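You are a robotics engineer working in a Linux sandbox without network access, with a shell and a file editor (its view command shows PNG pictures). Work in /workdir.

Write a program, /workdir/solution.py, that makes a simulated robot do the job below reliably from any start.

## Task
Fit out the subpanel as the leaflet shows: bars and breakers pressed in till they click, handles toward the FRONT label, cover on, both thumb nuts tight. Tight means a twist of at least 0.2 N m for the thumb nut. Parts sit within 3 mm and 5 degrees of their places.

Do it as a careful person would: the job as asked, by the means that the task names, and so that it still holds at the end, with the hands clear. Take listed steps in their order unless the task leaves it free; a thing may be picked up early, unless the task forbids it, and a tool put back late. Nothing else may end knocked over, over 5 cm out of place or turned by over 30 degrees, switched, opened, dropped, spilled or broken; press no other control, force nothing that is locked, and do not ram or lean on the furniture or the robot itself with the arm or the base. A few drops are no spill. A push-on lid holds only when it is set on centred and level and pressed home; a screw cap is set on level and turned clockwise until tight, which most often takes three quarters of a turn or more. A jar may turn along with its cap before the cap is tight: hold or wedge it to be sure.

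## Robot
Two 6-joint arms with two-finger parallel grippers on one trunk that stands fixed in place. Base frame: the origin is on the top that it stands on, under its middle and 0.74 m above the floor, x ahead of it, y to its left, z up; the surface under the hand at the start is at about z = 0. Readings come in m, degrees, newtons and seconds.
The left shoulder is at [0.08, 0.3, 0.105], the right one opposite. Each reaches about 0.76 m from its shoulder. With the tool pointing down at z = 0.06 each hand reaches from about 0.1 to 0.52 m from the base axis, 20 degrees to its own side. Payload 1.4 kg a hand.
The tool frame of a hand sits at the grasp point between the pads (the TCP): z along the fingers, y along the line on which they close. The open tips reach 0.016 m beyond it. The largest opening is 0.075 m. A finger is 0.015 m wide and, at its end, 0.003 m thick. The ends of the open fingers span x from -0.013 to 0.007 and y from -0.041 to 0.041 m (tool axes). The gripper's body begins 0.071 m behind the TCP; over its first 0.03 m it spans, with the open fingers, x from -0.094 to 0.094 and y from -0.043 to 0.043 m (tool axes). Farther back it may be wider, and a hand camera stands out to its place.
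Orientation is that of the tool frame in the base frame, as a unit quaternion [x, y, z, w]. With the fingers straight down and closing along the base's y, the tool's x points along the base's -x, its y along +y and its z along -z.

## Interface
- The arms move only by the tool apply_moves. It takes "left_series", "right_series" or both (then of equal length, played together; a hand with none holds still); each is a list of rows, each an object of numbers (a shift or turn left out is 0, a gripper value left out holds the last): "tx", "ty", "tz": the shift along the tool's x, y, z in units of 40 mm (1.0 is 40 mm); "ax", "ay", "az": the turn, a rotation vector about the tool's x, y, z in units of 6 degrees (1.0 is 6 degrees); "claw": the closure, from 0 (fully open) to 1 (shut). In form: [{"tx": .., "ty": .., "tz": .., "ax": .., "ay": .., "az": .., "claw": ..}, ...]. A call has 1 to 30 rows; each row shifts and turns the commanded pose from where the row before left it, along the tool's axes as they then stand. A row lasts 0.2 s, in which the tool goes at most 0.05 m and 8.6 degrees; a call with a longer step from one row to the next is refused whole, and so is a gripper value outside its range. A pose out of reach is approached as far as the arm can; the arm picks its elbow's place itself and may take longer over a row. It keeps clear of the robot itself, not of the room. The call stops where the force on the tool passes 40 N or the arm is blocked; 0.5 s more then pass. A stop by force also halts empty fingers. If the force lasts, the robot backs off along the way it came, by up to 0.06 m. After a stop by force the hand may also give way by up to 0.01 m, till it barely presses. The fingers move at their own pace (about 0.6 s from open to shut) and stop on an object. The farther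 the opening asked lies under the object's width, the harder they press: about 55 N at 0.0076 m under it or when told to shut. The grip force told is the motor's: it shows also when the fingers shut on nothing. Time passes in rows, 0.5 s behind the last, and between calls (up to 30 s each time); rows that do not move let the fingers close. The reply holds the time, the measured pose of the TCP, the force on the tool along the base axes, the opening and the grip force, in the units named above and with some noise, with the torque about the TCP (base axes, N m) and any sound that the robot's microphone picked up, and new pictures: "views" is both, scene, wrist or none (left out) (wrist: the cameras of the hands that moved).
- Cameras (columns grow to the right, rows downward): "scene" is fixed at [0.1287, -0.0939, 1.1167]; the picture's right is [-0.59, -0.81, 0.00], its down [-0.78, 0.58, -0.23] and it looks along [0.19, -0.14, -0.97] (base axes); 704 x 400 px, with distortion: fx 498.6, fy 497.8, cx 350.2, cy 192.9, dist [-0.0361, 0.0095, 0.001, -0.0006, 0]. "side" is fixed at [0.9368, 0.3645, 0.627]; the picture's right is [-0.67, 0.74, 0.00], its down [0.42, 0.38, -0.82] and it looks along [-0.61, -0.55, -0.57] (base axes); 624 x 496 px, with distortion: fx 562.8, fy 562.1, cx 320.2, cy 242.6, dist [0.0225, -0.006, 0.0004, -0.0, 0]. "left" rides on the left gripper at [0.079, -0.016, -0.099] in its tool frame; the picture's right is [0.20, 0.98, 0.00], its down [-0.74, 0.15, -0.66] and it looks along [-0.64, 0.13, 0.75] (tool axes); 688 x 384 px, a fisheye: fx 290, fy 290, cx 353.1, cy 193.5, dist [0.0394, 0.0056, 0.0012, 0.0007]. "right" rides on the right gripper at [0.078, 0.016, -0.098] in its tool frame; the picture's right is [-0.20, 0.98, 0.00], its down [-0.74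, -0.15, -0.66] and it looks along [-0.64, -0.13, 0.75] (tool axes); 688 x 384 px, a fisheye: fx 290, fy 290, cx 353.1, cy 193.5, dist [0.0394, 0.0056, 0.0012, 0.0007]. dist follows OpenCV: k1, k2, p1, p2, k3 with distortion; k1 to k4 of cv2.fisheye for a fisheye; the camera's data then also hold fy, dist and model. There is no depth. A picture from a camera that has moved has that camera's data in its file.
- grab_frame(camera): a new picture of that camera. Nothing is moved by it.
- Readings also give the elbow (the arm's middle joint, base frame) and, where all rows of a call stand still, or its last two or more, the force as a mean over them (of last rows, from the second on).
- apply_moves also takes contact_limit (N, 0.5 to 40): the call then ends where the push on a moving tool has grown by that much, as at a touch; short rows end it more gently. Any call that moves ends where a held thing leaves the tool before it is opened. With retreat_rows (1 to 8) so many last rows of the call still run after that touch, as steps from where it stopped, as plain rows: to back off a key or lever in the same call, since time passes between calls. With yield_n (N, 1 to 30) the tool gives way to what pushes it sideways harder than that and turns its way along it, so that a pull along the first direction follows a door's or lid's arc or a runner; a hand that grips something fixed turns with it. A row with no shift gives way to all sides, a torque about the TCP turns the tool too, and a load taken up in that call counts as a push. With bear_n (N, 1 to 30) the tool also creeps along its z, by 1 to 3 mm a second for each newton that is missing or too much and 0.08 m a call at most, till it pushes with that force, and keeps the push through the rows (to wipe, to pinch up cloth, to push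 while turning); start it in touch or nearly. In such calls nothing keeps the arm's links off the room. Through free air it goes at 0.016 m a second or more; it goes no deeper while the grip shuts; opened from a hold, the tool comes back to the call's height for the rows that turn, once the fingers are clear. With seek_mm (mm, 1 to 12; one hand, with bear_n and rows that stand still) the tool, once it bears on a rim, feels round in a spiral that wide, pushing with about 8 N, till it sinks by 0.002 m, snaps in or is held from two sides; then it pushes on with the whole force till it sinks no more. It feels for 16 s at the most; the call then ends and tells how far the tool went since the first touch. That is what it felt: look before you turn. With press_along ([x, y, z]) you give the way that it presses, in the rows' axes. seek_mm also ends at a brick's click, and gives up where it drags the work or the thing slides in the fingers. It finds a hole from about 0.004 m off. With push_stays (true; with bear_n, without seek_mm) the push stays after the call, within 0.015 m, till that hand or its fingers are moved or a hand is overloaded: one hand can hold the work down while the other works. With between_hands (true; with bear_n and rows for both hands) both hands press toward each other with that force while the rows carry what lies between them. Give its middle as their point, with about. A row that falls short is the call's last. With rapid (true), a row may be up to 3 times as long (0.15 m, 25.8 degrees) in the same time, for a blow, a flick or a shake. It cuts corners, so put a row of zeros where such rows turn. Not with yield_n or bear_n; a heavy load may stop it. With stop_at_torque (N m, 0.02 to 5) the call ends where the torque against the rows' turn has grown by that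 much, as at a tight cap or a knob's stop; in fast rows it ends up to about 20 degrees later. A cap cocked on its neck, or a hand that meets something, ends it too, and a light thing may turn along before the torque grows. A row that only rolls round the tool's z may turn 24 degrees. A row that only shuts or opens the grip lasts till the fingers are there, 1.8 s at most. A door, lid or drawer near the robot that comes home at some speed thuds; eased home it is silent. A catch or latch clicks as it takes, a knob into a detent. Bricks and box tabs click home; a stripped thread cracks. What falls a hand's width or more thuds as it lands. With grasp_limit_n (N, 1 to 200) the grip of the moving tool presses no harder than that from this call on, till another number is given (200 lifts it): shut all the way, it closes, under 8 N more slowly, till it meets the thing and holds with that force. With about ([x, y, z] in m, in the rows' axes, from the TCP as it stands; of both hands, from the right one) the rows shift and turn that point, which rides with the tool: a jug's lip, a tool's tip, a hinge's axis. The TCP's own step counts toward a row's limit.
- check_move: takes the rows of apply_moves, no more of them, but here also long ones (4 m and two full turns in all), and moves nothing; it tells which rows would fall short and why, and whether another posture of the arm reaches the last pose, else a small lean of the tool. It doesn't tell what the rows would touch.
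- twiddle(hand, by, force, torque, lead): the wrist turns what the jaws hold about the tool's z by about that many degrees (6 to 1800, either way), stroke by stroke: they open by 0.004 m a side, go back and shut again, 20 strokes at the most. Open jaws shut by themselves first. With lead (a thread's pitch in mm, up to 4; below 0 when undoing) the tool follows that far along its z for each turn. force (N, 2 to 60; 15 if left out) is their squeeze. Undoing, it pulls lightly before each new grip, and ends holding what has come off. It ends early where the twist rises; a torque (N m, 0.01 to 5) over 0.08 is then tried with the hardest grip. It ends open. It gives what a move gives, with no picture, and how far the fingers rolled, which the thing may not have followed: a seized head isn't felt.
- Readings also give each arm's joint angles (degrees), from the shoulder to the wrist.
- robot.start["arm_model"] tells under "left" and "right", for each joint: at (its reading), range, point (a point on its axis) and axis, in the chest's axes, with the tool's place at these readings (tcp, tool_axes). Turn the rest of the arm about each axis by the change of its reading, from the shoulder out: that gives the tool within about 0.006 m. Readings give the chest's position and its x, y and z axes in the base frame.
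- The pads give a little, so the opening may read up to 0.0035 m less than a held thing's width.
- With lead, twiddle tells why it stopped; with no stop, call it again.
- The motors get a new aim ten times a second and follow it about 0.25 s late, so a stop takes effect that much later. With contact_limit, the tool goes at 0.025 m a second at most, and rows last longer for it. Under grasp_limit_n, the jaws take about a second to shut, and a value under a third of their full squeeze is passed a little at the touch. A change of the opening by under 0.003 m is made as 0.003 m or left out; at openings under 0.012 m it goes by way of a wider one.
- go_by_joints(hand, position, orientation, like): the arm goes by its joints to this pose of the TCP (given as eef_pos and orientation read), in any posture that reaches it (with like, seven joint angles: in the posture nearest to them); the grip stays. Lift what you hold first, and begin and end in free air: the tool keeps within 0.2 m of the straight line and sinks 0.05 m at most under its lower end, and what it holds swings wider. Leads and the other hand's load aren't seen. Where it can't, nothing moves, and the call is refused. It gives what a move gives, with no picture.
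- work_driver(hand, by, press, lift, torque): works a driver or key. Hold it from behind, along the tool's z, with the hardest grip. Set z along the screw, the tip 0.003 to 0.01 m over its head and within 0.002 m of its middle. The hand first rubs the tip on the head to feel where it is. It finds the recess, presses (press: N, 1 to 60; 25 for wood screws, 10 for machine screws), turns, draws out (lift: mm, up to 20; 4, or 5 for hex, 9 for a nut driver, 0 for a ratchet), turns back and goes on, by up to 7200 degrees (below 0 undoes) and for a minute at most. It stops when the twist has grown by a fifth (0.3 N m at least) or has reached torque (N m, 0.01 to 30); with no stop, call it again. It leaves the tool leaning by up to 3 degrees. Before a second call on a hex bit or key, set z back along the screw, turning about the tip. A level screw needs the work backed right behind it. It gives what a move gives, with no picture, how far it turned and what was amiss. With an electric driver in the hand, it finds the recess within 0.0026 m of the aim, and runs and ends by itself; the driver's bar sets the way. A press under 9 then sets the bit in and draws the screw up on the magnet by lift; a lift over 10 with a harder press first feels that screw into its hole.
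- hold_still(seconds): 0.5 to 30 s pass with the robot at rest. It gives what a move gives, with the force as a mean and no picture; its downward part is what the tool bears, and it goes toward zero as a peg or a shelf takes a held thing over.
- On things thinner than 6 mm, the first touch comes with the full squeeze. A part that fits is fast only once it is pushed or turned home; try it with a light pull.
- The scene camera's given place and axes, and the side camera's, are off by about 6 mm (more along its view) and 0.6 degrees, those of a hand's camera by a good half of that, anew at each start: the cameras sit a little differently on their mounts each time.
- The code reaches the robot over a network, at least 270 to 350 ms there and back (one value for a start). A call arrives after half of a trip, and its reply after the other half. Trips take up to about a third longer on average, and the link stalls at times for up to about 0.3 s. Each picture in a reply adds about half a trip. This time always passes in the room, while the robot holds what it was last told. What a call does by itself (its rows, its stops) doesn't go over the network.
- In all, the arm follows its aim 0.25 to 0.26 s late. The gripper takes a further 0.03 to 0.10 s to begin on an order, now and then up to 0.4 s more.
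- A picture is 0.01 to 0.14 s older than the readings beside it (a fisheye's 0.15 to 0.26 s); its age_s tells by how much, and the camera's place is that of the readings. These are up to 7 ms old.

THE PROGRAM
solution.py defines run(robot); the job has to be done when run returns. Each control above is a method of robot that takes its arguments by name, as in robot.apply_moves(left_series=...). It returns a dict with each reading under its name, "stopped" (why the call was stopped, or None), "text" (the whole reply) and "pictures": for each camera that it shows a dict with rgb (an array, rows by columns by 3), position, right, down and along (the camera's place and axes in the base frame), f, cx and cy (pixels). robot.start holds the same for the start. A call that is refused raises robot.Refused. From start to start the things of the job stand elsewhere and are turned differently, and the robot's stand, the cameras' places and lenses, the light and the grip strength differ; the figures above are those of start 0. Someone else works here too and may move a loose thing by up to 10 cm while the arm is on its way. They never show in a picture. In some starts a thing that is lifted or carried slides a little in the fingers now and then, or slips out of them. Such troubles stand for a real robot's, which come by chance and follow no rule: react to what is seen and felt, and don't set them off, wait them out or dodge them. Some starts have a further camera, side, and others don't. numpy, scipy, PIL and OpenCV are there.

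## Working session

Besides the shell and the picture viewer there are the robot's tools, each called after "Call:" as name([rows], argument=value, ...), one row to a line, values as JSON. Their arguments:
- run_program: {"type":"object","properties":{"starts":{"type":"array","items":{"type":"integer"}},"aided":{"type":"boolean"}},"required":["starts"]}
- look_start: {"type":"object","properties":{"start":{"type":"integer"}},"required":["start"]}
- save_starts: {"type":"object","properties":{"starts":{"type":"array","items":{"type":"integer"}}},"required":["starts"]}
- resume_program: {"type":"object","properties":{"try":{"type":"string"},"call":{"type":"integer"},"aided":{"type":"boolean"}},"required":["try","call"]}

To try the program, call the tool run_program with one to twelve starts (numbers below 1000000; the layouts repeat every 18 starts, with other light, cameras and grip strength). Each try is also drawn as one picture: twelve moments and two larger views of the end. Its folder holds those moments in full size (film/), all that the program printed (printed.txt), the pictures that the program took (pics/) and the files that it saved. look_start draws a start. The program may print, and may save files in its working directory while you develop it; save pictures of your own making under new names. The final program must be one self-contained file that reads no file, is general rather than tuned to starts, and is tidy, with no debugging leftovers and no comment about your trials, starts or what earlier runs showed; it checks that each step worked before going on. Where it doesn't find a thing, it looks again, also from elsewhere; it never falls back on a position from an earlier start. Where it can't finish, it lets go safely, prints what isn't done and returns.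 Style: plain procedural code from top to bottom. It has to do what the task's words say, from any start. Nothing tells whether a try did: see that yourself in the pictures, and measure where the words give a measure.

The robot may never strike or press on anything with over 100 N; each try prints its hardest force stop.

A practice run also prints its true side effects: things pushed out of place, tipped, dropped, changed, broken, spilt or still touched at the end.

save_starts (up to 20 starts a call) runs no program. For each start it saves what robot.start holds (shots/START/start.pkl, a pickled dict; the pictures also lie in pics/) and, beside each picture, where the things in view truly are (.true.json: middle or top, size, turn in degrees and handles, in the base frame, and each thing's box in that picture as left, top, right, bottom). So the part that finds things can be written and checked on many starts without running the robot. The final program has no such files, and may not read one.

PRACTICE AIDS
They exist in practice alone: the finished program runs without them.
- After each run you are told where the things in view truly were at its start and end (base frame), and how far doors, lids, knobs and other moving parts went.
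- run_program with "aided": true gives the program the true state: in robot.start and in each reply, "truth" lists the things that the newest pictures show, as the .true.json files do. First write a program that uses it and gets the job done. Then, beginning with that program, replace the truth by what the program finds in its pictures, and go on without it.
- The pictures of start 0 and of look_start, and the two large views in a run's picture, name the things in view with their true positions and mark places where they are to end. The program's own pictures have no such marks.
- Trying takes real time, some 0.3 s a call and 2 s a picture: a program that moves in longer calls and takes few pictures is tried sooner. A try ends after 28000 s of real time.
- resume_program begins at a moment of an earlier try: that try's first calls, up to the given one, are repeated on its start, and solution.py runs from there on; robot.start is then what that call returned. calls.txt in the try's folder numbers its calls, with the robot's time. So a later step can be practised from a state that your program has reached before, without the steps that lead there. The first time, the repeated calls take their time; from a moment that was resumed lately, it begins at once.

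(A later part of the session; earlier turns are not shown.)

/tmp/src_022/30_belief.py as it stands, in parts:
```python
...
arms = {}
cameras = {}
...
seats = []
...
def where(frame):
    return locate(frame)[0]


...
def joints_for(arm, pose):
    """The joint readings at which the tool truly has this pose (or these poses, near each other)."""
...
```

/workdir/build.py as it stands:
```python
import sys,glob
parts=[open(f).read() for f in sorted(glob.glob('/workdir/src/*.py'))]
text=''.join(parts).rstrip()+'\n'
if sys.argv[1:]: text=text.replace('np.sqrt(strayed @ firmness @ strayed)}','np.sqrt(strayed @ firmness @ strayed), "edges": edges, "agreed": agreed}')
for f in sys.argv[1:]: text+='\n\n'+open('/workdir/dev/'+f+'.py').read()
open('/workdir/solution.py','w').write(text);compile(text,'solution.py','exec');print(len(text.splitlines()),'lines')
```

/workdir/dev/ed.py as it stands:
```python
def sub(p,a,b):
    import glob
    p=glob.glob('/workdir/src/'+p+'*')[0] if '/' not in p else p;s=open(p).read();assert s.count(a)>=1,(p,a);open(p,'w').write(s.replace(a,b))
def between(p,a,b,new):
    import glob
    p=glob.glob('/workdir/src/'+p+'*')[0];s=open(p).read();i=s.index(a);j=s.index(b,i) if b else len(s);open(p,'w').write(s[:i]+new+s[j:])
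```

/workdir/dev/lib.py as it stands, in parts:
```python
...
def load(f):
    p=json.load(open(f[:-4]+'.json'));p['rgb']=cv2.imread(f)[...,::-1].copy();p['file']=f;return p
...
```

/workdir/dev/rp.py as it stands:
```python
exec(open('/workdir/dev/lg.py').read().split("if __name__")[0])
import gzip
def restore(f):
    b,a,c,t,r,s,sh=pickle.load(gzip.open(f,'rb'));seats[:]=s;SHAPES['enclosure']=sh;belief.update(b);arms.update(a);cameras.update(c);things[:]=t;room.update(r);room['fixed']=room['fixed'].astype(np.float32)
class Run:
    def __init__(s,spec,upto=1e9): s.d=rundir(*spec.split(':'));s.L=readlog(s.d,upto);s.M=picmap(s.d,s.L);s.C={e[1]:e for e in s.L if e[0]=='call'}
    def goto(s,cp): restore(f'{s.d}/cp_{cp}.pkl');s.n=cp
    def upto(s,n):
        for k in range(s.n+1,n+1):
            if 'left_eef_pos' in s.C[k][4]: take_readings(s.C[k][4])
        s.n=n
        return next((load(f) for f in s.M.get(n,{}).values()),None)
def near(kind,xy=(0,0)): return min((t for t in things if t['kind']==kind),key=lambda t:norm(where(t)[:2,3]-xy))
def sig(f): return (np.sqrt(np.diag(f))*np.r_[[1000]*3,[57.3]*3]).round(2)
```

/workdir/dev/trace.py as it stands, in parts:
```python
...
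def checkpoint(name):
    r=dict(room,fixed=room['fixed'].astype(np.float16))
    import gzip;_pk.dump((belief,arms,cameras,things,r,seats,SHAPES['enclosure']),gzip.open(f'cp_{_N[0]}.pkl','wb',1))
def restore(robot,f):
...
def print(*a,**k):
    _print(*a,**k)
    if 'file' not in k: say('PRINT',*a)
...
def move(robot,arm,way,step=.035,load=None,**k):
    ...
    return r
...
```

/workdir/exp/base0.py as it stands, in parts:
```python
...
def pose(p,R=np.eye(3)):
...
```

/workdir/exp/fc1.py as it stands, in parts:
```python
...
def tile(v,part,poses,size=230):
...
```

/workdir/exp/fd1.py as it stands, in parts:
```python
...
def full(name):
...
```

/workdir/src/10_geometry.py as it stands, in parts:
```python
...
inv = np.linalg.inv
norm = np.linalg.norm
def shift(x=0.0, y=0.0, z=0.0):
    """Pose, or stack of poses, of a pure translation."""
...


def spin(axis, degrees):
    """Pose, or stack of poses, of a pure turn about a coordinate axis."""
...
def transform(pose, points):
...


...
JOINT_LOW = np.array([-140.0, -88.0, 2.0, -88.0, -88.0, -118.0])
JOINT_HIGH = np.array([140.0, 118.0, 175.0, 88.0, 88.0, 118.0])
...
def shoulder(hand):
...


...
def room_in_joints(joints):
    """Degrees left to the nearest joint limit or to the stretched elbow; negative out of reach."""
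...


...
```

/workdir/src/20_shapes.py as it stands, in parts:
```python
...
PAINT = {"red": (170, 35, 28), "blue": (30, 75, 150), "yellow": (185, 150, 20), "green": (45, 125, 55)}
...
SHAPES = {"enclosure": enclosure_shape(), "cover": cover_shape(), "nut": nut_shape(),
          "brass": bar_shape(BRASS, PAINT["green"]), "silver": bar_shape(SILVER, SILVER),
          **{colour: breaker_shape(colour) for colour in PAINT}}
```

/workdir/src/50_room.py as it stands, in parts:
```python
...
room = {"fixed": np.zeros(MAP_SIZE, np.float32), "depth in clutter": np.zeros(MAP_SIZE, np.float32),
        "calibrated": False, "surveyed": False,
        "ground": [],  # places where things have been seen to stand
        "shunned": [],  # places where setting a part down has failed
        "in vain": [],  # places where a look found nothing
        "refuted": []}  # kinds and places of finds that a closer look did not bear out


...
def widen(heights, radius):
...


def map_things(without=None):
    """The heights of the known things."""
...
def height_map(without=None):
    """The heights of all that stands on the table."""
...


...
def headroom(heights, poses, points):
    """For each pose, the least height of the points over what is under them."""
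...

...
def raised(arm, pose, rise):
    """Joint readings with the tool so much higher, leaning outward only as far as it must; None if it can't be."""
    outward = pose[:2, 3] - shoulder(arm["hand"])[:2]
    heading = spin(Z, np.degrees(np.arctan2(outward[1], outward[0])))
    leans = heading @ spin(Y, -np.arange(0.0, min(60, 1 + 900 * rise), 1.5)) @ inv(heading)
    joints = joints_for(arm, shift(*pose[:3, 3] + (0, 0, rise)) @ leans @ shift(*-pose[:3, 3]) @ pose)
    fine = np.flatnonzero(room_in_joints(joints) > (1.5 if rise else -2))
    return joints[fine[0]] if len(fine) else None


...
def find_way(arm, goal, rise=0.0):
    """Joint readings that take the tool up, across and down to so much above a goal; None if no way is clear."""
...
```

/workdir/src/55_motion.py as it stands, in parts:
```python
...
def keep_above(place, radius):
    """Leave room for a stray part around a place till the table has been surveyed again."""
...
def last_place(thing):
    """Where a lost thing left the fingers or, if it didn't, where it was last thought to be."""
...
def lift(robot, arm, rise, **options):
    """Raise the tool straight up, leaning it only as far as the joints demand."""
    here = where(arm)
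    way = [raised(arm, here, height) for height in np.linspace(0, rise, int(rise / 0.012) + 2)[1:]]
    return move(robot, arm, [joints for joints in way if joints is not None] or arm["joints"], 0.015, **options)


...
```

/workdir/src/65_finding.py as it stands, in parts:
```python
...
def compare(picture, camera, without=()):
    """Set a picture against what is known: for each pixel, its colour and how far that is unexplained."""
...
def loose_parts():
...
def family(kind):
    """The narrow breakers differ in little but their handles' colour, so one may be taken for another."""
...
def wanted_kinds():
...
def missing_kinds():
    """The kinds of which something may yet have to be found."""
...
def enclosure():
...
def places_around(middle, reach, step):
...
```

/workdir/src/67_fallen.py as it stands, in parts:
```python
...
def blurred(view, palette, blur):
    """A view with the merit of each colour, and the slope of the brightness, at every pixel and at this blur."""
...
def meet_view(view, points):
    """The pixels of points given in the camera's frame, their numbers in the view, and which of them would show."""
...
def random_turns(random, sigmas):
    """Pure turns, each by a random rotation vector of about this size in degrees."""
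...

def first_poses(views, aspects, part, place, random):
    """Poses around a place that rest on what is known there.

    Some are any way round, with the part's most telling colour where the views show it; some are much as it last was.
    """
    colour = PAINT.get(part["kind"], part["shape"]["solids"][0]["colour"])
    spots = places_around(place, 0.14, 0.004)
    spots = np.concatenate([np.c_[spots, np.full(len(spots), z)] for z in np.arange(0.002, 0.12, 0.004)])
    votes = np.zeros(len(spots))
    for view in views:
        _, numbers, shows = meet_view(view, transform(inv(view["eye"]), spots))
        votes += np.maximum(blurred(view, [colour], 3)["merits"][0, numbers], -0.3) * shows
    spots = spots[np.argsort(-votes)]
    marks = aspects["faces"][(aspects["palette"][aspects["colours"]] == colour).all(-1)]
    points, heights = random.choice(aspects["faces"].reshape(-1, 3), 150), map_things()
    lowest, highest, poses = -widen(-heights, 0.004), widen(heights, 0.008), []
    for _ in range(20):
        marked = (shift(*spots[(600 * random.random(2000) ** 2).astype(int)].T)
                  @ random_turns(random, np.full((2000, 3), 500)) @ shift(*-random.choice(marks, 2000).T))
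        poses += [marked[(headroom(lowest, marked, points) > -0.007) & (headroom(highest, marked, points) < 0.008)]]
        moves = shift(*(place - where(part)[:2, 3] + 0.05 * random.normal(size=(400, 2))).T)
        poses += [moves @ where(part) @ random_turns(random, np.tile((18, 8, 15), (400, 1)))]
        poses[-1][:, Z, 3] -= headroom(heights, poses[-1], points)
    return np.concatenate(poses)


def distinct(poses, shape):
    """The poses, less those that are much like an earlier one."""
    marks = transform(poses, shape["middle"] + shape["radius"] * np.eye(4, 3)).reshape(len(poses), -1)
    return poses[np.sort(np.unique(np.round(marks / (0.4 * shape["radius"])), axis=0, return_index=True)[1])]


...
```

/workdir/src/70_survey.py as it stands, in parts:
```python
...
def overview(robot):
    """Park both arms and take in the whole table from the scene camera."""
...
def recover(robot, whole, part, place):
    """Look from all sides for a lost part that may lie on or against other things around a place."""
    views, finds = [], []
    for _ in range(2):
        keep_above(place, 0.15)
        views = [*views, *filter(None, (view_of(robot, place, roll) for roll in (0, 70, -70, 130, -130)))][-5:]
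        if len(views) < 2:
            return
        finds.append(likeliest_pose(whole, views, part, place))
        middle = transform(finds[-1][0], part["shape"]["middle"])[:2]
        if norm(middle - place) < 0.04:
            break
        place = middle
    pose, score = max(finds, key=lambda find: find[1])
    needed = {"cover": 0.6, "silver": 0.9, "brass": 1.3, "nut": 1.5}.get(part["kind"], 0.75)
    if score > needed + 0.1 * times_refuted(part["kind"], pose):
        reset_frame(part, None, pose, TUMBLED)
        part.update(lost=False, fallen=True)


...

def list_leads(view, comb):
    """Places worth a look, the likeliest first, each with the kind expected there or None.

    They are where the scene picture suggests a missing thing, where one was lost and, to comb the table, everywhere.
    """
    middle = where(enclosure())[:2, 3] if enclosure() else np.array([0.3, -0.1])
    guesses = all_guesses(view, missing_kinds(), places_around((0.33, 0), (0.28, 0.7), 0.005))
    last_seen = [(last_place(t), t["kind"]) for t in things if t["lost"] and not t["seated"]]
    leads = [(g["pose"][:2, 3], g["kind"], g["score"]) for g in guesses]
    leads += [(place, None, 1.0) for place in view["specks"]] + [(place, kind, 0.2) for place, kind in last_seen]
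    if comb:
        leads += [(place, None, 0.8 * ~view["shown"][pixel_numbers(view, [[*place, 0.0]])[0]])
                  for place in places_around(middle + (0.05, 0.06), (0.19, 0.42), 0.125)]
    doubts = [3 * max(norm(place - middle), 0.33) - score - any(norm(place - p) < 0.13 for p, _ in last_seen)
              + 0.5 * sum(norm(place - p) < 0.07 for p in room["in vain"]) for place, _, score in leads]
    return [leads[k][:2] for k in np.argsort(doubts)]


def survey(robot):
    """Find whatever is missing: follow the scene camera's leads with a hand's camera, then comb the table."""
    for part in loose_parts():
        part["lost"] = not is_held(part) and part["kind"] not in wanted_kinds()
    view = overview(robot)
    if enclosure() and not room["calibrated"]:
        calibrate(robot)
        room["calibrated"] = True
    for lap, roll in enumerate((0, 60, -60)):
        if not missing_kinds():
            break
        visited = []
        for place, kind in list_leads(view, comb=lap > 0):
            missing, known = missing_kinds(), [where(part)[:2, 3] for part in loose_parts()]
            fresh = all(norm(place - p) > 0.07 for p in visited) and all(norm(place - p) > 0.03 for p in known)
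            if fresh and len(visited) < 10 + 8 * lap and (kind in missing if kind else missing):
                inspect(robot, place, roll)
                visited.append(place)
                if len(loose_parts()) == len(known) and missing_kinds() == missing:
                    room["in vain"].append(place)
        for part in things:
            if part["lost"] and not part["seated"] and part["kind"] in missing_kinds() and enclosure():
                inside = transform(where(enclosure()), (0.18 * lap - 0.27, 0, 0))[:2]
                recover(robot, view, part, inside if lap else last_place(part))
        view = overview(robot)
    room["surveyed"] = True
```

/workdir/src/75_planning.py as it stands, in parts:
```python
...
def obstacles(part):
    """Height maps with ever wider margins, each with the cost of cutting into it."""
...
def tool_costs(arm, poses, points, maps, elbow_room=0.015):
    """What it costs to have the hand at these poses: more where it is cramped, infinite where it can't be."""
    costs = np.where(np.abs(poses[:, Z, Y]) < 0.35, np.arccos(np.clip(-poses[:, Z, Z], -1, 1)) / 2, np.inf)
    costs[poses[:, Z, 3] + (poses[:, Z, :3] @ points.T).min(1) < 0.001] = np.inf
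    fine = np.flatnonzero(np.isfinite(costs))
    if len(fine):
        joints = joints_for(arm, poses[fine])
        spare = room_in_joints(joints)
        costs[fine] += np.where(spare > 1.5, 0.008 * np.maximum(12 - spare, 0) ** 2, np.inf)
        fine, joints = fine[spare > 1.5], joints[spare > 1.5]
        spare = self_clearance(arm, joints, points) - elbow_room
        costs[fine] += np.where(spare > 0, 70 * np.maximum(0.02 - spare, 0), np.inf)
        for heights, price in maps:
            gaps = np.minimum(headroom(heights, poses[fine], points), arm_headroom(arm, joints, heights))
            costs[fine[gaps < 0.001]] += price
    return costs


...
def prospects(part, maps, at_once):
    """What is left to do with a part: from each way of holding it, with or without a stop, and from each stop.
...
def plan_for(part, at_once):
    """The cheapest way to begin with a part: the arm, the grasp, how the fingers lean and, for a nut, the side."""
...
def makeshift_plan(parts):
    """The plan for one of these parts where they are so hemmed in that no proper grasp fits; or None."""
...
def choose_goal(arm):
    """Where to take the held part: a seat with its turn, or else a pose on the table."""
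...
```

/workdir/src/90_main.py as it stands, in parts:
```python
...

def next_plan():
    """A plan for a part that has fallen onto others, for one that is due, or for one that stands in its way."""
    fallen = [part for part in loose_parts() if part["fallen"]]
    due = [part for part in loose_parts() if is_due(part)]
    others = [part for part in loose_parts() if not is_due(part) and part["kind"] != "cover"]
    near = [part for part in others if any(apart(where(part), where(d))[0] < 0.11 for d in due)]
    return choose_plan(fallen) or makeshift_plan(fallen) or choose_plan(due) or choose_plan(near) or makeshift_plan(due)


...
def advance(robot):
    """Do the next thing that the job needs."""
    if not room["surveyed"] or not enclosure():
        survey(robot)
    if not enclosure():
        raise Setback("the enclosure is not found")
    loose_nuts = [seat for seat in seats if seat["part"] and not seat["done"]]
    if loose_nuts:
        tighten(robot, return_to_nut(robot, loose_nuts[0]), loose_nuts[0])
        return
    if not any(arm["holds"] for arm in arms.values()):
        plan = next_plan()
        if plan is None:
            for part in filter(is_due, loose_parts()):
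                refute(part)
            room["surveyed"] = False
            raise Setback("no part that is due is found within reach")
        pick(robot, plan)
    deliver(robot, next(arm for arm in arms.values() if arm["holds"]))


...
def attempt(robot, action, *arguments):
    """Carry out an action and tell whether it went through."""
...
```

```bash
cd /workdir; export OMP_NUM_THREADS=1; ls runs/044_start109/ | grep cp_ | sed 's/cp_//;s/.pkl//' | sort -n | tr '\n' ' '; cat > /tmp/t2.py <<'EOF'
exec(open('/workdir/dev/rp.py').read())
r=Run('044:109',700);cps=sorted(int(f.split('_')[-1][:-4]) for f in glob.glob(r.d+'/cp_*'));c0=max(c for c in cps if c<677)
r.goto(c0);F=room['fixed'].copy();r.goto(677);room['fixed']=F
P=near('yellow',(.202,-.58));P['lost']=False
print([(t['kind'],t['lost'],(where(t)[:3,3]*1000).round()) for t in things])
p=plan_for(P,False);print(p['cost'])
h=height_map()
im=cv2.applyColorMap(np.uint8(np.clip(h/0.25,0,1)*255),cv2.COLORMAP_JET)[100:500,50:650]
cv2.imwrite('v/m1.png',cv2.resize(im[::-1,::-1],None,fx=2,fy=2,interpolation=cv2.INTER_NEAREST))
print(makeshift_plan([P]))
EOF
python /tmp/t2.py | cut -c1-600
```

```text
0 102 110 128 136 157 165 184 192 193 196 215 225 288 298 380 391 393 401 416 425 444 454 473 482 497 506 524 535 543 554 573 581 589 597 620 629 637 645 653 662 677 680 700 710 846 854 863 871 880 883 901 911 970 980 1063 1073 1075 1084 1092 1103 1122 1125 1142 1152 1210 1220 1279 [('enclosure', False, array([ 246., -340.,    1.])), ('cover', False, array([ 446., -341.,    1.])), ('nut', False, array([ 465., -108.,   -0.])), ('green', True, array([ 368., -440.,  120.])), ('nut', False, array([ 475., -597.,    0.])), ('yellow', False, array([ 202., -580.,   12.]))]
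inf
None
```

View /workdir/v/m1.png

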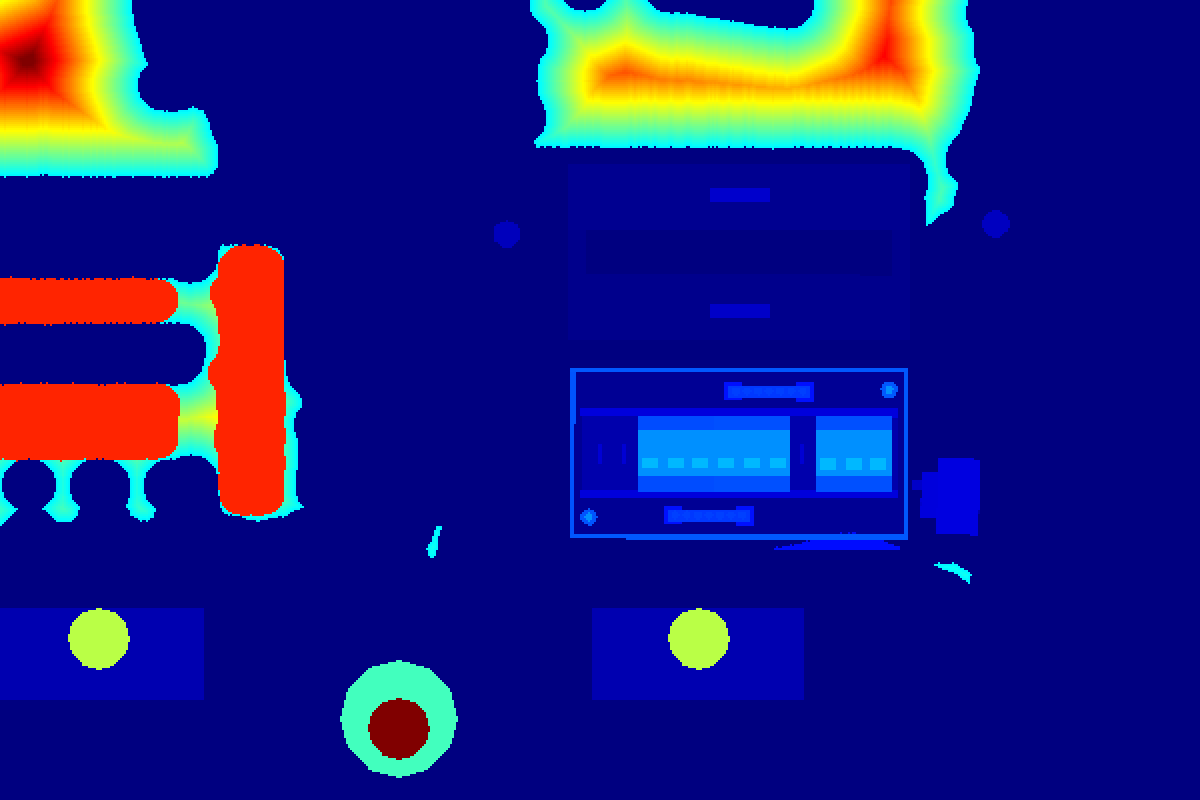

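```bash
cd /workdir; export OMP_NUM_THREADS=1; python dev/tv.py 044:106 590-1075 | grep -v -E "twist|inspect|bear|off " | cut -c1-170 | head -120
```

```text
[597] == nut st0 [ 510 -577] right g1/6 cost 0.8 real 1957 cpu 145 t 1514
[600] look nut 0.91/1.4/141
[602] look nut 0.91/1.6/168
[603] down [-0.4 2 0.8 5.4 -0.2 -0.1]
[604] width 0.0246
[606] look nut 0.80/2.8/121
[606] goal 15 in hand [0 -0.1 -2.2 1.1 0.4 0]
[607] >> stopped in row 4 (right hand): the held thing left the tool; the commanded pose is now the measured one
[607] LOST nut [ 452. -519. 72.]
[607] PRINT Setback: a part has slipped out of the fingers
[607] == draw back
[610] == survey ['nut']
[615] found nut nut 0 0 [ 459 -532] su 0.83 sc 0.77
[617] surveyed missing [] real 1998
[617] == nut st0 [ 458 -531] right g0/0 cost 0.8 real 1998 cpu 149 t 1561
[619] look nut 0.81/2.7/147
[621] look nut 0.74/0.6/179
[622] down [0.8 0.6 -1.7 0 0.1 0.1]
[623] width 0.0246
[625] look nut 0.69/1.3/125
[625] goal 15 in hand [-0.9 0 2.7 1.2 -0.5 -0.2]
[627] look nut 0.68/0.7/136 enc 0.90/0.7/2226
[629] look nut 0.71/0.4/144 enc 0.89/1.0/2784
[632] look nut 0.73/0.3/144 enc 0.89/1.0/2684
[634] look nut 0.71/0.3/141 enc 0.85/0.8/2671
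[686] PRINT Setback: the nut did not take on its stud
[686] == draw back
[689] look nut 0.68/0.6/130
[689] goal 15 in hand [-1 0 2.8 1.2 -0.7 -0.5]
[691] look nut 0.72/0.6/131 enc 0.89/1.6/2367
[693] look nut 0.72/0.6/137 enc 0.89/1.1/2651
[696] look nut 0.73/0.6/139 enc 0.90/0.6/2687
[698] look nut 0.66/0.4/138 enc 0.87/0.9/2707
[752] PRINT Setback: the nut did not take on its stud
[752] == draw back
[755] look nut 0.68/0.8/129
[755] goal 15 in hand [-0.9 0 2.7 1.2 -0.9 -0.6]
[757] look nut 0.67/1.6/134 enc 0.83/0.8/4684
[759] look nut 0.65/1.6/138 enc 0.83/1.0/4763
[761] look nut 0.66/1.3/139 enc 0.82/1.1/4910
[813] PRINT Setback: the nut did not take on its stud
[813] == draw back
[816] look nut 0.69/1.2/132
[816] goal 15 in hand [-0.6 0 2.5 1 -1 -0.6]
[818] look nut 0.69/1.0/133 enc 0.84/1.3/4699
[820] look nut 0.68/1.2/138 enc 0.85/0.6/4776
[823] look nut 0.67/0.8/139 enc 0.84/0.9/4815
[826] look nut 0.69/0.7/136 enc 0.84/0.6/4814
[829] look nut 0.70/0.9/135 enc 0.84/0.9/4758
[831] look nut 0.66/1.0/136 enc 0.83/1.1/4897
[883] PRINT Setback: the nut did not take on its stud
[883] == draw back
[886] look nut 0.67/0.6/131
[886] goal table st0 [ 360 -550] in hand [-0.3 0 2.4 0.8 -1.3 -0.5]
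[888] look nut 0.66/1.6/120
[894] look nut 0.75/2.9/155
[894] == nut st0 [ 358 -550] right g1/0 cost 2.3 real 2780 cpu 172 t 2112
[896] look nut 0.77/2.0/150
[896] PRINT Setback: the nut part is not of the colour or not the way round that it seemed
[896] == draw back
[899] == nut st1 [ 359 -548] right g22/0 cost 8.8 real 2793 cpu 174 t 2127
[901] look nut 0.79/3.8/156
[903] look nut 0.78/1.9/147
[904] down [0 1 0.3 0.2 0 -0.1]
[905] width 0.0243
[907] look nut 0.73/0.8/128
[907] goal table st1 [ 360 -550] in hand [-0.5 -0.1 -0.8 0 -0.8 0.0]
[909] look nut 0.68/0.4/128
[915] look nut 0.77/0.8/161
[915] == nut st1 [ 358 -548] right g19/0 cost 7 real 2829 cpu 179 t 2157
[917] look nut 0.83/0.8/156
[919] look nut 0.82/0.8/156
[920] down [0.4 -0.6 -0.6 0.1 -0.2 0.1]
[921] width 0.0246
[922] >> stopped in row 5 (right hand): the held thing left the tool; the commanded pose is now the measured one
[922] LOST nut [ 358. -549. 45.]
[922] PRINT Setback: a part has slipped out of the fingers
[922] == draw back
[925] == survey ['nut']
[930] found nut nut 0 0 [ 357 -540] su 0.83 sc 0.87
[932] surveyed missing [] real 2861
[932] == nut st0 [ 356 -539] right g1/0 cost 3.2 real 2863 cpu 183 t 2199
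[934] look nut 0.69/3.2/152
[934] PRINT Setback: the nut part is not of the colour or not the way round that it seemed
[934] == draw back
[937] == nut st1 [ 356 -539] right g19/0 cost 9.4 real 2874 cpu 185 t 2214
[939] look nut 0.71/2.1/164
[941] look nut 0.84/0.8/153
[942] down [-0.7 1.5 -1.1 -0.4 0.1 0.3]
[943] width 0.0246
[945] look nut 0.65/2.1/86
[945] goal table st2 [ 356 -557] in hand [-1.6 -0.7 1.3 -1.3 6.9 0.4]
[947] look nut 0.65/1.5/104
[953] look nut 0.72/1.8/128
[953] == nut st2 [ 351 -560] right g11/0 cost 4.6 real 2912 cpu 189 t 2245
[955] look nut 0.89/2.4/141
[957] look nut 0.85/1.5/139
[960] down [-2.8 -0.8 2.1 0 0 -0.2]
[961] width 0.024
[963] look nut 0.74/5.0/103
[963] goal table st0 [ 348 -561] in hand [-0.3 0.1 0.4 1.6 8 0.0]
[965] look nut 0.73/2.4/123
[971] look nut 0.83/2.5/142
[971] == nut st0 [ 346 -562] right g1/0 cost 2.3 real 2952 cpu 194 t 2283
[973] look nut 0.85/1.6/150
[975] look nut 0.79/0.5/174
[976] down [0.6 -1.6 1.2 0.6 -0.1 -0.1]
[977] width 0.0243
[979] look nut 0.78/0.8/119
[979] goal 15 in hand [-1.1 -0.2 -0.8 -0.4 -0.7 0]
[982] look nut 0.92/1.1/148 enc 0.70/1.0/2321
[984] look nut 0.93/0.7/153 enc 0.71/2.1/2293
[987] look nut 0.93/0.5/152 enc 0.72/1.8/2225
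[990] look nut 0.93/0.3/153 enc 0.72/1.1/2236
[992] look nut 0.92/0.6/152 enc 0.69/1.9/2170
[998] == tighten
[1000] look nut 0.89/1.9/231
[1005] look nut 0.89/1.5/232
[1010] look nut 0.92/1.0/232
[1015] look nut 0.95/1.4/230
```

```bash
cd /workdir; export OMP_NUM_THREADS=1; cat > /tmp/e2.py <<'EOF'
exec(open('/workdir/dev/ed.py').read())
sub('50_','''    """Joint readings with the tool so much higher, leaning outward only as far as it must; None if it can't be."""
''','''    """Joint readings with the tool so much higher, leaning outward only as far as it must; None if it can't be.

    Off the pose itself, a joint that would be at its limit is let fall a little short.
    """
''')
sub('50_','''    fine = np.flatnonzero(room_in_joints(joints) > (1.5 if rise else -2))
    return joints[fine[0]] if len(fine) else None
''','''    spare = room_in_joints(joints)
    if spare.max() < (-4 if rise else -2):
        return None
    return np.clip(joints[np.argmax(spare > min(1.5, spare.max() - 0.5))], JOINT_LOW + 1, JOINT_HIGH - 1)
''')
sub('55_','''    """Raise the tool straight up, leaning it only as far as the joints demand."""
    here = where(arm)
    way = [raised(arm, here, height) for height in np.linspace(0, rise, int(rise / 0.012) + 2)[1:]]
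    return move(robot, arm, [joints for joints in way if joints is not None] or arm["joints"], 0.015, **options)
''','''    """Raise the tool straight up, leaning it only as far as the joints demand; failing that, by the shoulder."""
    here = where(arm)
    way = [raised(arm, here, height) for height in np.linspace(0, rise, int(rise / 0.012) + 2)[1:]]
    way = [joints for joints in way if joints is not None] or arm["joints"] - (0, 120 * rise, 0, 0, 0, 0)
    return move(robot, arm, way, 0.015, **options)
''')
sub('50_','''        "calibrated": False, "surveyed": False,
''','''        "calibrated": False, "surveyed": False,
        "complete view": None,  # the scene camera's last view in which nothing was missing
''')
sub('50_','''        "in vain": [],  # places where a look found nothing
''','''        "in vain": [],  # places where a look found nothing
        "searched": [],  # places that have been looked at from all sides
''')
sub('70_','''def list_leads(view, comb):
''','''def changes(view):
    """Places, each with a strength, where the scene picture shows a sharp change that no known thing accounts for."""
    earlier = room["complete view"] or view
    alike = view["shown"] & earlier["shown"] & ((view["body"] < 0) == (earlier["body"] < 0))
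    alike &= np.abs(view["depth"] - earlier["depth"]) < 0.006
    alike = cv2.morphologyEx(np.uint8(alike).reshape(view["size"]), cv2.MORPH_CLOSE, np.ones((3, 3)))
    ratio = np.float32(np.log((view["seen"] + 0.25) / (earlier["seen"] + 0.25))).reshape(*view["size"], 3)
    detail = norm(cv2.GaussianBlur(ratio, (0, 0), 0.8) - cv2.GaussianBlur(ratio, (0, 0), 2.5), axis=2)
    news = cv2.GaussianBlur(np.clip(detail / 0.05 - 1, 0, 2) * cv2.erode(alike, np.ones((11, 11))), (0, 0), 9)
    peaks = np.flatnonzero((news == cv2.dilate(news, np.ones((31, 31)))) & (news > 0.08))
    places = transform(view["eye"], view["rays"][peaks] * (view["depth"][peaks, None] - 0.015))
    return list(zip(places[:, :2], news.ravel()[peaks]))


def likeliest_place(view, part):
    """Where to search next for a lost part: where something has changed, where it was lost, or in the enclosure."""
    last = last_place(part)
    leads = [(last, 0.3)] + [(transform(where(enclosure()), (x, 0, 0))[:2], 0.07) for x in (-0.09, 0.09)]
    if part["kind"] != "cover":
        leads += [(place, strength * np.exp(-norm(place - last) / 0.3)) for place, strength in changes(view)]
    return max(leads, key=lambda lead: lead[1] / 5 ** sum(norm(lead[0] - p) < 0.05 for p in room["searched"]))[0]


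def list_leads(view, comb):
''')
sub('70_','''    They are where the scene picture suggests a missing thing, where one was lost and, to comb the table, everywhere.
''','''    They are where the scene picture suggests a missing thing or has changed, where one was lost and, to comb the
    table, everywhere.
''')
sub('70_','''    leads += [(place, None, 1.0) for place in view["specks"]] + [(place, kind, 0.2) for place, kind in last_seen]
''','''    leads += [(place, None, 1.0) for place in view["specks"]] + [(place, kind, 0.2) for place, kind in last_seen]
    leads += [(place, None, strength) for place, strength in changes(view)]
''')
sub('70_','''                inside = transform(where(enclosure()), (0.18 * lap - 0.27, 0, 0))[:2]
                recover(robot, view, part, inside if lap else last_place(part))
        view = overview(robot)
    room["surveyed"] = True
''','''                recover(robot, view, part, likeliest_place(view, part))
        view = overview(robot)
    room["surveyed"] = True
    if not missing_kinds():
        room.update({"complete view": {key: view[key] for key in ("shown", "body", "depth", "seen")}, "searched": []})
''')
sub('70_','''        keep_above(place, 0.15)
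        views =''','''        keep_above(place, 0.15)
        room["searched"].append(place)
        views =''')
between('67_','def first_poses(','def distinct(','''def marked_poses(views, aspects, colour, place, rounds, random):
    """Poses, any way round, that rest on what is known around a place and have a colour where the views show it."""
    spots = places_around(place, 0.14, 0.004)
    spots = np.concatenate([np.c_[spots, np.full(len(spots), z)] for z in np.arange(0.002, 0.12, 0.004)])
    votes = np.zeros(len(spots))
    for view in views:
        _, numbers, shows = meet_view(view, transform(inv(view["eye"]), spots))
        votes += np.maximum(blurred(view, [colour], 3)["merits"][0, numbers], -0.3) * shows
    spots = spots[np.argsort(-votes)]
    marks = aspects["faces"][(aspects["palette"][aspects["colours"]] == colour).all(-1)]
    points, heights = random.choice(aspects["faces"].reshape(-1, 3), 150), map_things()
    lowest, highest = -widen(-heights, 0.004), widen(heights, 0.008)
    for _ in range(rounds):
        poses = (shift(*spots[(600 * random.random(2000) ** 2).astype(int)].T)
                 @ random_turns(random, np.full((2000, 3), 500)) @ shift(*-random.choice(marks, 2000).T))
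        yield poses[(headroom(lowest, poses, points) > -0.007) & (headroom(highest, poses, points) < 0.008)]


def first_poses(views, aspects, part, place, random):
    """Poses to begin with: some that go by the part's colours, and some that are much as it last was."""
    poses = list(marked_poses(views, aspects, part["shape"]["solids"][0]["colour"], place, 20, random))
    if part["kind"] in PAINT:
        poses += marked_poses(views, aspects, PAINT[part["kind"]], place, 20, random)
    points, heights = random.choice(aspects["faces"].reshape(-1, 3), 150), map_things()
    for _ in range(20):
        moves = shift(*(place - where(part)[:2, 3] + 0.05 * random.normal(size=(400, 2))).T)
        poses += [moves @ where(part) @ random_turns(random, np.tile((18, 8, 15), (400, 1)))]
        poses[-1][:, Z, 3] -= headroom(heights, poses[-1], points)
    return np.concatenate(poses)


''')
sub('90_','''def next_plan():
''','''def relabel():
    """A breaker for which no seat is left was taken for another colour; it gets a closer look before it is fitted."""
    for part in loose_parts():
        kinds = [kind for kind in wanted_kinds() if family(kind) == family(part["kind"])]
        if kinds and part["kind"] not in kinds:
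            part.update(kind=kinds[0], shape=SHAPES[kinds[0]])


def next_plan():
''')
sub('90_','''        plan = next_plan()
''','''        relabel()
        plan = next_plan()
''')
EOF
python /tmp/e2.py; python build.py hooks; grep -n "def sub\|def between" -A8 dev/ed.py | head -30; (python exp/fd1.py pos 0 > /tmp/p0.txt 2>&1 &); python exp/fd1.py pos 1 > /tmp/p1.txt 2>&1; sleep 20; cat /tmp/p0.txt /tmp/p1.txt | sort
```

```text
2704 lines
1:def sub(p,a,b):
2-    import glob
3-    p=glob.glob('/workdir/src/'+p+'*')[0] if '/' not in p else p;s=open(p).read();assert s.count(a)>=1,(p,a);open(p,'w').write(s.replace(a,b))
4:def between(p,a,b,new):
5-    import glob
6-    p=glob.glob('/workdir/src/'+p+'*')[0];s=open(p).read();i=s.index(a);j=s.index(b,i) if b else len(s);open(p,'w').write(s[:i]+new+s[j:])
a00 brass err 4 ev 2.49 sc 1.35 top 1.39 13s
a01 silver err 6 ev 1.38 sc 0.77 top 0.84 12s
a02 nut err 7 ev 2.11 sc 2.89 top 2.97 11s
a03 red err 1 ev 8.63 sc 0.75 top 0.84 16s
a04 yellow err 17 ev 1.00 sc 0.72 top 0.82 15s
a05 red err 2 ev 2.85 sc 0.88 top 0.88 17s
a06 red err 7 ev 0.51 sc 0.39 top 0.57 15s
a07 green err 1 ev 11.39 sc 1.21 top 1.21 20s
a08 blue err 1 ev 4.02 sc 0.76 top 0.94 16s
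a10 yellow err 9 ev 1.24 sc 0.72 top 0.84 14s
a11 red err 7 ev 5.10 sc 0.66 top 0.91 16s
a12 red err 2 ev 2.92 sc 0.59 top 0.71 16s
a13 blue err 2 ev 2.25 sc 0.55 top 0.55 16s
a14 yellow err 2 ev 3.57 sc 0.95 top 1.02 17s
a15 yellow err 2 ev 2.54 sc 1.38 top 1.49 19s
a16 cover err 2 ev 0.88 sc 0.39 top 0.56 20s
a17 cover err 2 ev 1.30 sc 0.48 top 0.62 18s
a18 nut err 2 ev 3.81 sc 2.80 top 2.84 11s
a20 nut err 2 ev 3.79 sc 2.89 top 2.93 12s
b030_56_755 brass err 9 ev 2.48 sc 1.16 top 1.21 13s
b030_59_245 yellow err 1 ev 10.17 sc 1.40 top 1.51 17s
b030_59_289 yellow err 2 ev 1.95 sc 0.68 top 0.82 16s
b030_60_574 yellow err 4 ev 2.74 sc 1.79 top 1.83 15s
b030_60_611 yellow err 0 ev 3.64 sc 1.90 top 2.02 15s
b030_61_204 yellow err 3 ev 4.34 sc 0.72 top 1.13 17s
b032_72_838 cover err 1 ev 1.36 sc 0.72 top 0.72 14s
b032_74_256 yellow err 2 ev 10.65 sc 1.35 top 1.47 17s
b032_76_372 yellow err 2 ev 10.33 sc 1.89 top 1.89 15s
b032_78_302 blue err 1 ev 9.97 sc 1.43 top 1.47 17s
b041_101_25 red err 4 ev 0.70 sc 0.44 top 0.53 14s
```

```bash
cd /workdir; export OMP_NUM_THREADS=1; cat > /tmp/t3.py <<'EOF'
exec(open('/workdir/dev/rp.py').read())
r=Run('044:107',160);r.goto(152);arm=arms['right'];pose=where(arm)
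for rise in (0,.01,.02,.04,.08,.12,.2,.3):
    outward = pose[:2, 3] - shoulder(arm["hand"])[:2]
    heading = spin(Z, np.degrees(np.arctan2(outward[1], outward[0])))
    leans = heading @ spin(Y, -np.arange(0.0, min(60, 1 + 900 * rise), 1.5)) @ inv(heading)
    joints = joints_for(arm, shift(*pose[:3, 3] + (0, 0, rise)) @ leans @ shift(*-pose[:3, 3]) @ pose)
    sp=room_in_joints(joints);print(rise,sp.max().round(1),sp.argmax(),joints[sp.argmax()].round(1),raised(arm,pose,rise))
g=choose_goal(arm);print(find_way(arm,g['pose']@inv(arm['holds']['pose']),.025) is not None)
EOF
python /tmp/t3.py
```

```text
0 0.3 0 [ -44.8   41.1   75.5   85.9   51.4 -117.7] [ -44.774   41.079   75.507   85.944   51.358 -117.   ]
0.01 0.1 0 [ -44.8   40.6   74.    87.9   51.4 -117.7] [ -44.764   40.588   74.038   87.      51.369 -117.   ]
0.02 -0.1 1 [ -44.9   39.    74.3   88.1   51.7 -118.1] [ -44.882   38.991   74.273   87.      51.688 -117.   ]
0.04 -1.0 3 [ -45.1   36.    74.4   88.7   52.3 -119. ] [ -45.125   35.991   74.413   87.      52.348 -117.   ]
0.08 -2.7 7 [ -45.6   30.8   73.4   90.3   53.7 -120.7] [ -45.635   30.764   73.44    87.      53.748 -117.   ]
0.12 -4.6 11 [ -46.2   26.6   70.9   92.6   55.3 -122.4] None
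0.2 -8.1 21 [ -47.6   19.    65.5   94.2   59.6 -126.1] None
0.3 -10.3 39 [ -50.3    6.9   67.5   80.6   68.9 -128.3] None
True
```

```bash
cd /workdir; export OMP_NUM_THREADS=1; cat > /tmp/e3.py <<'EOF'
exec(open('/workdir/dev/ed.py').read())
sub('50_','''    Off the pose itself, a joint that would be at its limit is let fall a little short.
''','''    The higher the tool is, the more its roll may fall short where that would reach its limit.
''')
sub('50_','''    spare = room_in_joints(joints)
    if spare.max() < (-4 if rise else -2):
        return None
    return np.clip(joints[np.argmax(spare > min(1.5, spare.max() - 0.5))], JOINT_LOW + 1, JOINT_HIGH - 1)
''','''    excess = np.clip(np.abs(joints[:, 5]) - JOINT_HIGH[5] + 2, 0, min(400 * rise, 20))
    joints[:, 5] -= np.sign(joints[:, 5]) * excess
    fine = np.flatnonzero(room_in_joints(joints) > (1.5 if rise else -2))
    return joints[fine[0]] if len(fine) else None
''')
EOF
python /tmp/e3.py; python /tmp/t3.py; cat dev/resume.py; cat dev/resume_work.py | head -3
```

```text
0 0.3 0 [ -44.8   41.1   75.5   85.9   51.4 -117.7] [ -44.774   41.079   75.507   85.944   51.358 -117.713]
0.01 0.1 0 [ -44.8   40.6   74.    87.9   51.4 -117.7] [ -44.893   39.423   75.843   86.135   51.678 -116.   ]
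0.02 -0.1 1 [ -44.9   39.    74.3   88.1   51.7 -118.1] [ -45.014   37.83    76.068   86.375   52.005 -116.   ]
0.04 -1.0 3 [ -45.1   36.    74.4   88.7   52.3 -119. ] [ -45.399   33.702   77.955   85.262   53.02  -116.   ]
0.08 -2.7 7 [ -45.6   30.8   73.4   90.3   53.7 -120.7] [ -46.071   27.345   78.761   85.126   54.86  -116.   ]
0.12 -4.6 11 [ -46.2   26.6   70.9   92.6   55.3 -122.4] [ -46.783   21.972   78.183   85.531   56.88  -116.   ]
0.2 -8.1 21 [ -47.6   19.    65.5   94.2   59.6 -126.1] [ -48.273   14.125   73.677   86.301   61.483 -116.   ]
0.3 -10.3 39 [ -50.3    6.9   67.5   80.6   68.9 -128.3] [ -49.978    9.744   62.331   86.027   67.78  -116.   ]
True
restore(robot,open('/workdir/dev/resume.txt').read().strip())
SHAPES['cover']=cover_shape()
for t in things:
    if t['kind']=='cover': t['shape']=SHAPES['cover']
work(robot)
for arm in arms.values(): attempt(robot,park,arm)
restore(robot,open('/workdir/dev/resume.txt').read().strip())
SHAPES['cover']=cover_shape()
for t in things:
```

```bash
cd /workdir; export OMP_NUM_THREADS=1; cat > /tmp/t4.py <<'EOF'
exec(open('/workdir/dev/rp.py').read())
R=Run('044:109',110);R.goto(102);pic=load(R.M[102]['scene']);v=compare(pic,cameras['scene'])
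pickle.dump({k:v[k] for k in ("shown", "body", "depth", "seen")},open('/workdir/dev/view109.pkl','wb'))
EOF
python /tmp/t4.py; echo /workdir/runs/044_start109/cp_196.pkl > dev/resume.txt; cat > dev/resume.py <<'EOF'
restore(robot,open('/workdir/dev/resume.txt').read().strip())
room['complete view']=_pk.load(open('/workdir/dev/view109.pkl','rb'))
_CAP[0]=900
for _ in range(12):
    if seats[2]['done']: break
    if not attempt(robot,advance): attempt(robot,draw_back)
EOF
python - <<'EOF'
exec(open('/workdir/dev/ed.py').read())
sub('/workdir/dev/trace.py',"r=dict(room,fixed=room['fixed'].astype(np.float16))","r=dict(room,fixed=room['fixed'].astype(np.float16));r.pop('complete view')")
EOF
python build.py hooks trace
```

```text
2770 lines
```

Call:
resume_program(try="044_start109", call=196, aided=false)

```text
start 109: the program ran to its end; ended at 990 s after 160 calls; force stops 0; side effects: none; picture: runs/045_start109/film.png
truly, at the start (base frame, m): subpanel enclosure middle [0.245, -0.34, 0.033], turned -90.0 degrees; panel cover middle [0.445, -0.34, 0.01], turned -90.0 degrees; brass ground bar middle [0.393, -0.106, 0.008], turned -69.0 degrees; silver neutral bar middle [0.416, -0.645, 0.008], turned -81.0 degrees; green double breaker middle [0.324, -0.575, 0.033], turned -80.0 degrees; red twenty amp breaker middle [0.216, -0.129, 0.033], turned -84.0 degrees; red twenty amp breaker middle [0.203, -0.545, 0.012], turned -100.0 degrees; blue fifteen amp breaker middle [0.139, -0.072, 0.033], turned -104.0 degrees; yellow twenty five amp breaker middle [0.314, -0.12, 0.012], turned -86.0 degrees; blue fifteen amp breaker middle [0.088, -0.611, 0.033], turned 91.0 degrees; blue fifteen amp breaker middle [0.16, 0.02, 0.033], turned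 -101.0 degrees; red twenty amp breaker middle [0.311, -0.07, 0.033], turned -94.0 degrees; yellow twenty five amp breaker middle [0.195, -0.654, 0.012], turned -120.0 degrees; red twenty amp breaker middle [0.28, 0.031, 0.033], turned -123.0 degrees; blue fifteen amp breaker middle [0.342, -0.655, 0.033], turned -60.0 degrees; thumb nut middle [0.461, -0.108, 0.008], turned -122.0 degrees
truly, at the end (base frame, m): subpanel enclosure middle [0.245, -0.34, 0.033], turned -90.0 degrees; panel cover middle [0.445, -0.34, 0.01], turned -90.0 degrees; brass ground bar middle [0.183, -0.31, 0.038], turned 90.0 degrees; silver neutral bar middle [0.307, -0.37, 0.038], turned -90.0 degrees; green double breaker middle [0.24, -0.05, 0.037], turned 119.0 degrees; red twenty amp breaker middle [0.245, -0.251, 0.043], turned -90.0 degrees; red twenty amp breaker middle [0.203, -0.545, 0.012], turned -100.0 degrees; blue fifteen amp breaker middle [0.245, -0.353, 0.043], turned -90.0 degrees; yellow twenty five amp breaker middle [0.314, -0.12, 0.012], turned -86.0 degrees; blue fifteen amp breaker middle [0.245, -0.378, 0.043], turned -90.0 degrees; blue fifteen amp breaker middle [0.245, -0.302, 0.043], turned -90.0 degrees; red twenty amp breaker middle [0.245, -0.277, 0.043], turned -90.0 degrees; yellow twenty five amp breaker middle [0.195, -0.654, 0.012], turned -120.0 degrees; red twenty amp breaker middle [0.28, 0.031, 0.033], turned -123.0 degrees; blue fifteen amp breaker middle [0.342, -0.655, 0.033], turned -60.0 degrees; thumb nut middle [0.461, -0.108, 0.008], turned -122.0 degrees
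```

```bash
cd /workdir; cut -c1-170 runs/045_start109/trace.txt | head -50
```

```text
[0] == survey ['green']
[3]   inspect [ 299. -501.] 0
[5]   inspect [ 368. -440.] 0
[7]   inspect [ 498. -511.] 0
[9]   inspect [155. -36.] 0
[11]   inspect [ 209. -171.] 0
[13]   inspect [  72. -571.] 0
[15]   inspect [ 344. -100.] 0
[17]   inspect [ 251. -312.] 0
[29] == recover green 5 score 1.52 up [-0.0, -0.8, -0.6] [ 480. -500.   36.]
[31] surveyed, missing [] real 579
[31] == blue st0 [  90 -611] right g1/0 cost 0.4 real 580 cpu 29 t 717
[33]   look blu 0.87/1.5/803
[35]   look blu 0.84/1.3/873
[36]   down [1.0, 0.6, -0.1, -0.0, 0.2, -0.1]
[37]   width 0.0434
[39]   look blu 0.80/0.6/887
[39]  goal 8 in hand [-1.3, -0.2, 0.0, 0.2, -0.1, -0.1]
[41]   look blu 0.74/1.8/735 enc 0.61/1.2/2446
[43]   look blu 0.66/0.7/738 enc 0.61/1.1/2418
[43]   off [-0.5, -0.2, -0.7, -0.1, 0.2, 0.1]
[45]   look blu 0.77/0.5/639 enc 0.68/1.3/2234
[45]   off [-1.1, 0.4, -1.6, 0.1, 0.3, -0.3]
[47]   bear [0, 0, -4] F [-0.5, 0.8, 6.6] off [0.4, -2.1, 0.8, -0.3, -0.1, 0.1]
[47]   off [0.4, -2.1, 0.8, -0.3, -0.1, 0.1]
[48]   bear [0, 0, -1] F [-0.2, 0.0, 2.4] off [0.9, -1.9, 1.1, -0.4, -0.5, 0.1]
[51]   >> heard: snap
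[54]   look blu 0.81/1.4/525 enc 0.63/0.9/2311
[54]   off [1.0, -0.2, 0.5, 0.4, -0.2, -0.4]
[54] == red st0 [313 -65] right g1/0 cost 0.1 real 641 cpu 33 t 768
[56]   look red 0.82/1.1/769
[58]   look red 0.81/1.3/910
[59]   down [-0.4, 0.4, 0.5, -0.2, -0.0, -0.1]
[60]   width 0.0434
[62]   look red 0.81/0.6/886
[62]  goal 4 in hand [0.0, -0.1, -0.7, -0.0, 0.2, 0.2]
[64]   look red 0.66/1.0/780 enc 0.65/1.7/2203
[66]   look red 0.72/1.1/735 enc 0.66/1.4/2422
[66]   off [-2.2, -0.7, -2.3, -0.3, 0.2, 0.1]
[69]   look red 0.68/0.4/757 enc 0.65/1.0/2352
[69]   off [0.8, -1.0, 0.3, 0.2, 0.1, -0.2]
[71]   look red 0.79/0.7/676 enc 0.65/1.9/2888
[71]   off [0.7, -0.2, -1.8, -0.4, -0.1, -0.2]
[73]   bear [0, 0, -4] F [1.2, 0.3, 3.5] off [-0.0, -0.0, 0.1, -0.0, 0.2, 0.0]
[73]   off [-0.0, -0.0, 0.1, -0.0, 0.2, 0.0]
[74]   bear [0, 0, -1] F [0.1, 0.2, 0.6] off [0.3, 0.2, 0.2, 0.1, 0.0, -0.0]
[78]   >> heard: snap
[81]   look red 0.84/0.8/510 enc 0.63/1.2/2970
[81]   off [0.2, 0.5, 0.5, 0.7, 0.2, -0.6]
[81] == blue st0 [140 -69] right g1/0 cost 0.2 real 706 cpu 39 t 823
```

```bash
cd /workdir; export OMP_NUM_THREADS=1; grep -E "==|PRINT|LOST|goal|makeshift|CAP|gre" runs/045_start109/trace.txt | cut -c1-170 | tail -22; cat > /tmp/t5.py <<'EOF'
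exec(open('/workdir/dev/rp.py').read())
r=Run('045:109',60);r.goto(31)
P=near('green');print(where(P).round(2),P['fallen'])
maps=obstacles(P);ahead=prospects(P,maps,False);print(len(ahead['stops']),np.isfinite(ahead['stopping']).sum(),len(ahead['stopping']))
h=height_map()
im=cv2.applyColorMap(np.uint8(np.clip(h/0.25,0,1)*255),cv2.COLORMAP_JET)[100:500,50:650]
cv2.imwrite('v/m1.png',cv2.resize(im[::-1,::-1],None,fx=2,fy=2,interpolation=cv2.INTER_NEAREST))
EOF
python /tmp/t5.py
```

```text
[0] == survey ['green']
[29] == recover green 5 score 1.52 up [-0.0, -0.8, -0.6] [ 480. -500.   36.]
[31] == blue st0 [  90 -611] right g1/0 cost 0.4 real 580 cpu 29 t 717
[39]  goal 8 in hand [-1.3, -0.2, 0.0, 0.2, -0.1, -0.1]
[54] == red st0 [313 -65] right g1/0 cost 0.1 real 641 cpu 33 t 768
[62]  goal 4 in hand [0.0, -0.1, -0.7, -0.0, 0.2, 0.2]
[81] == blue st0 [140 -69] right g1/0 cost 0.2 real 706 cpu 39 t 823
[90]  goal 7 in hand [0.2, -0.3, -0.1, -0.2, 0.1, -0.1]
[108] == green st4 [ 461 -485] right g34/12 cost 6.2 real 768 cpu 44 t 877
[110]   look gre 0.42/4.1/581
[112]   look gre 0.60/3.0/632
[114]   look gre 0.67/1.4/675
[119]   look gre 0.79/4.7/643
[119]  goal table st4 [212 -56] in hand [0.1, 0.5, -0.9, 2.9, 5.7, 0.2]
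[121]   look gre 0.79/3.5/560
[127]   look gre 0.82/1.7/356
[127] == blue st0 [159  27] right g1/0 cost 1.3 real 815 cpu 48 t 919
[137]  goal 5 in hand [-0.3, -0.2, -0.3, 0.1, -0.1, -0.2]
[156] == blue st0 [ 345 -652] right g0/0 cost 0.8 real 892 cpu 53 t 979
[160] CAP
[[-0.66 -0.44  0.61  0.46]
 [-0.74  0.5  -0.44 -0.48]
 [-0.11 -0.74 -0.66  0.06]
 [ 0.    0.    0.    1.  ]] True
90 56 128
```

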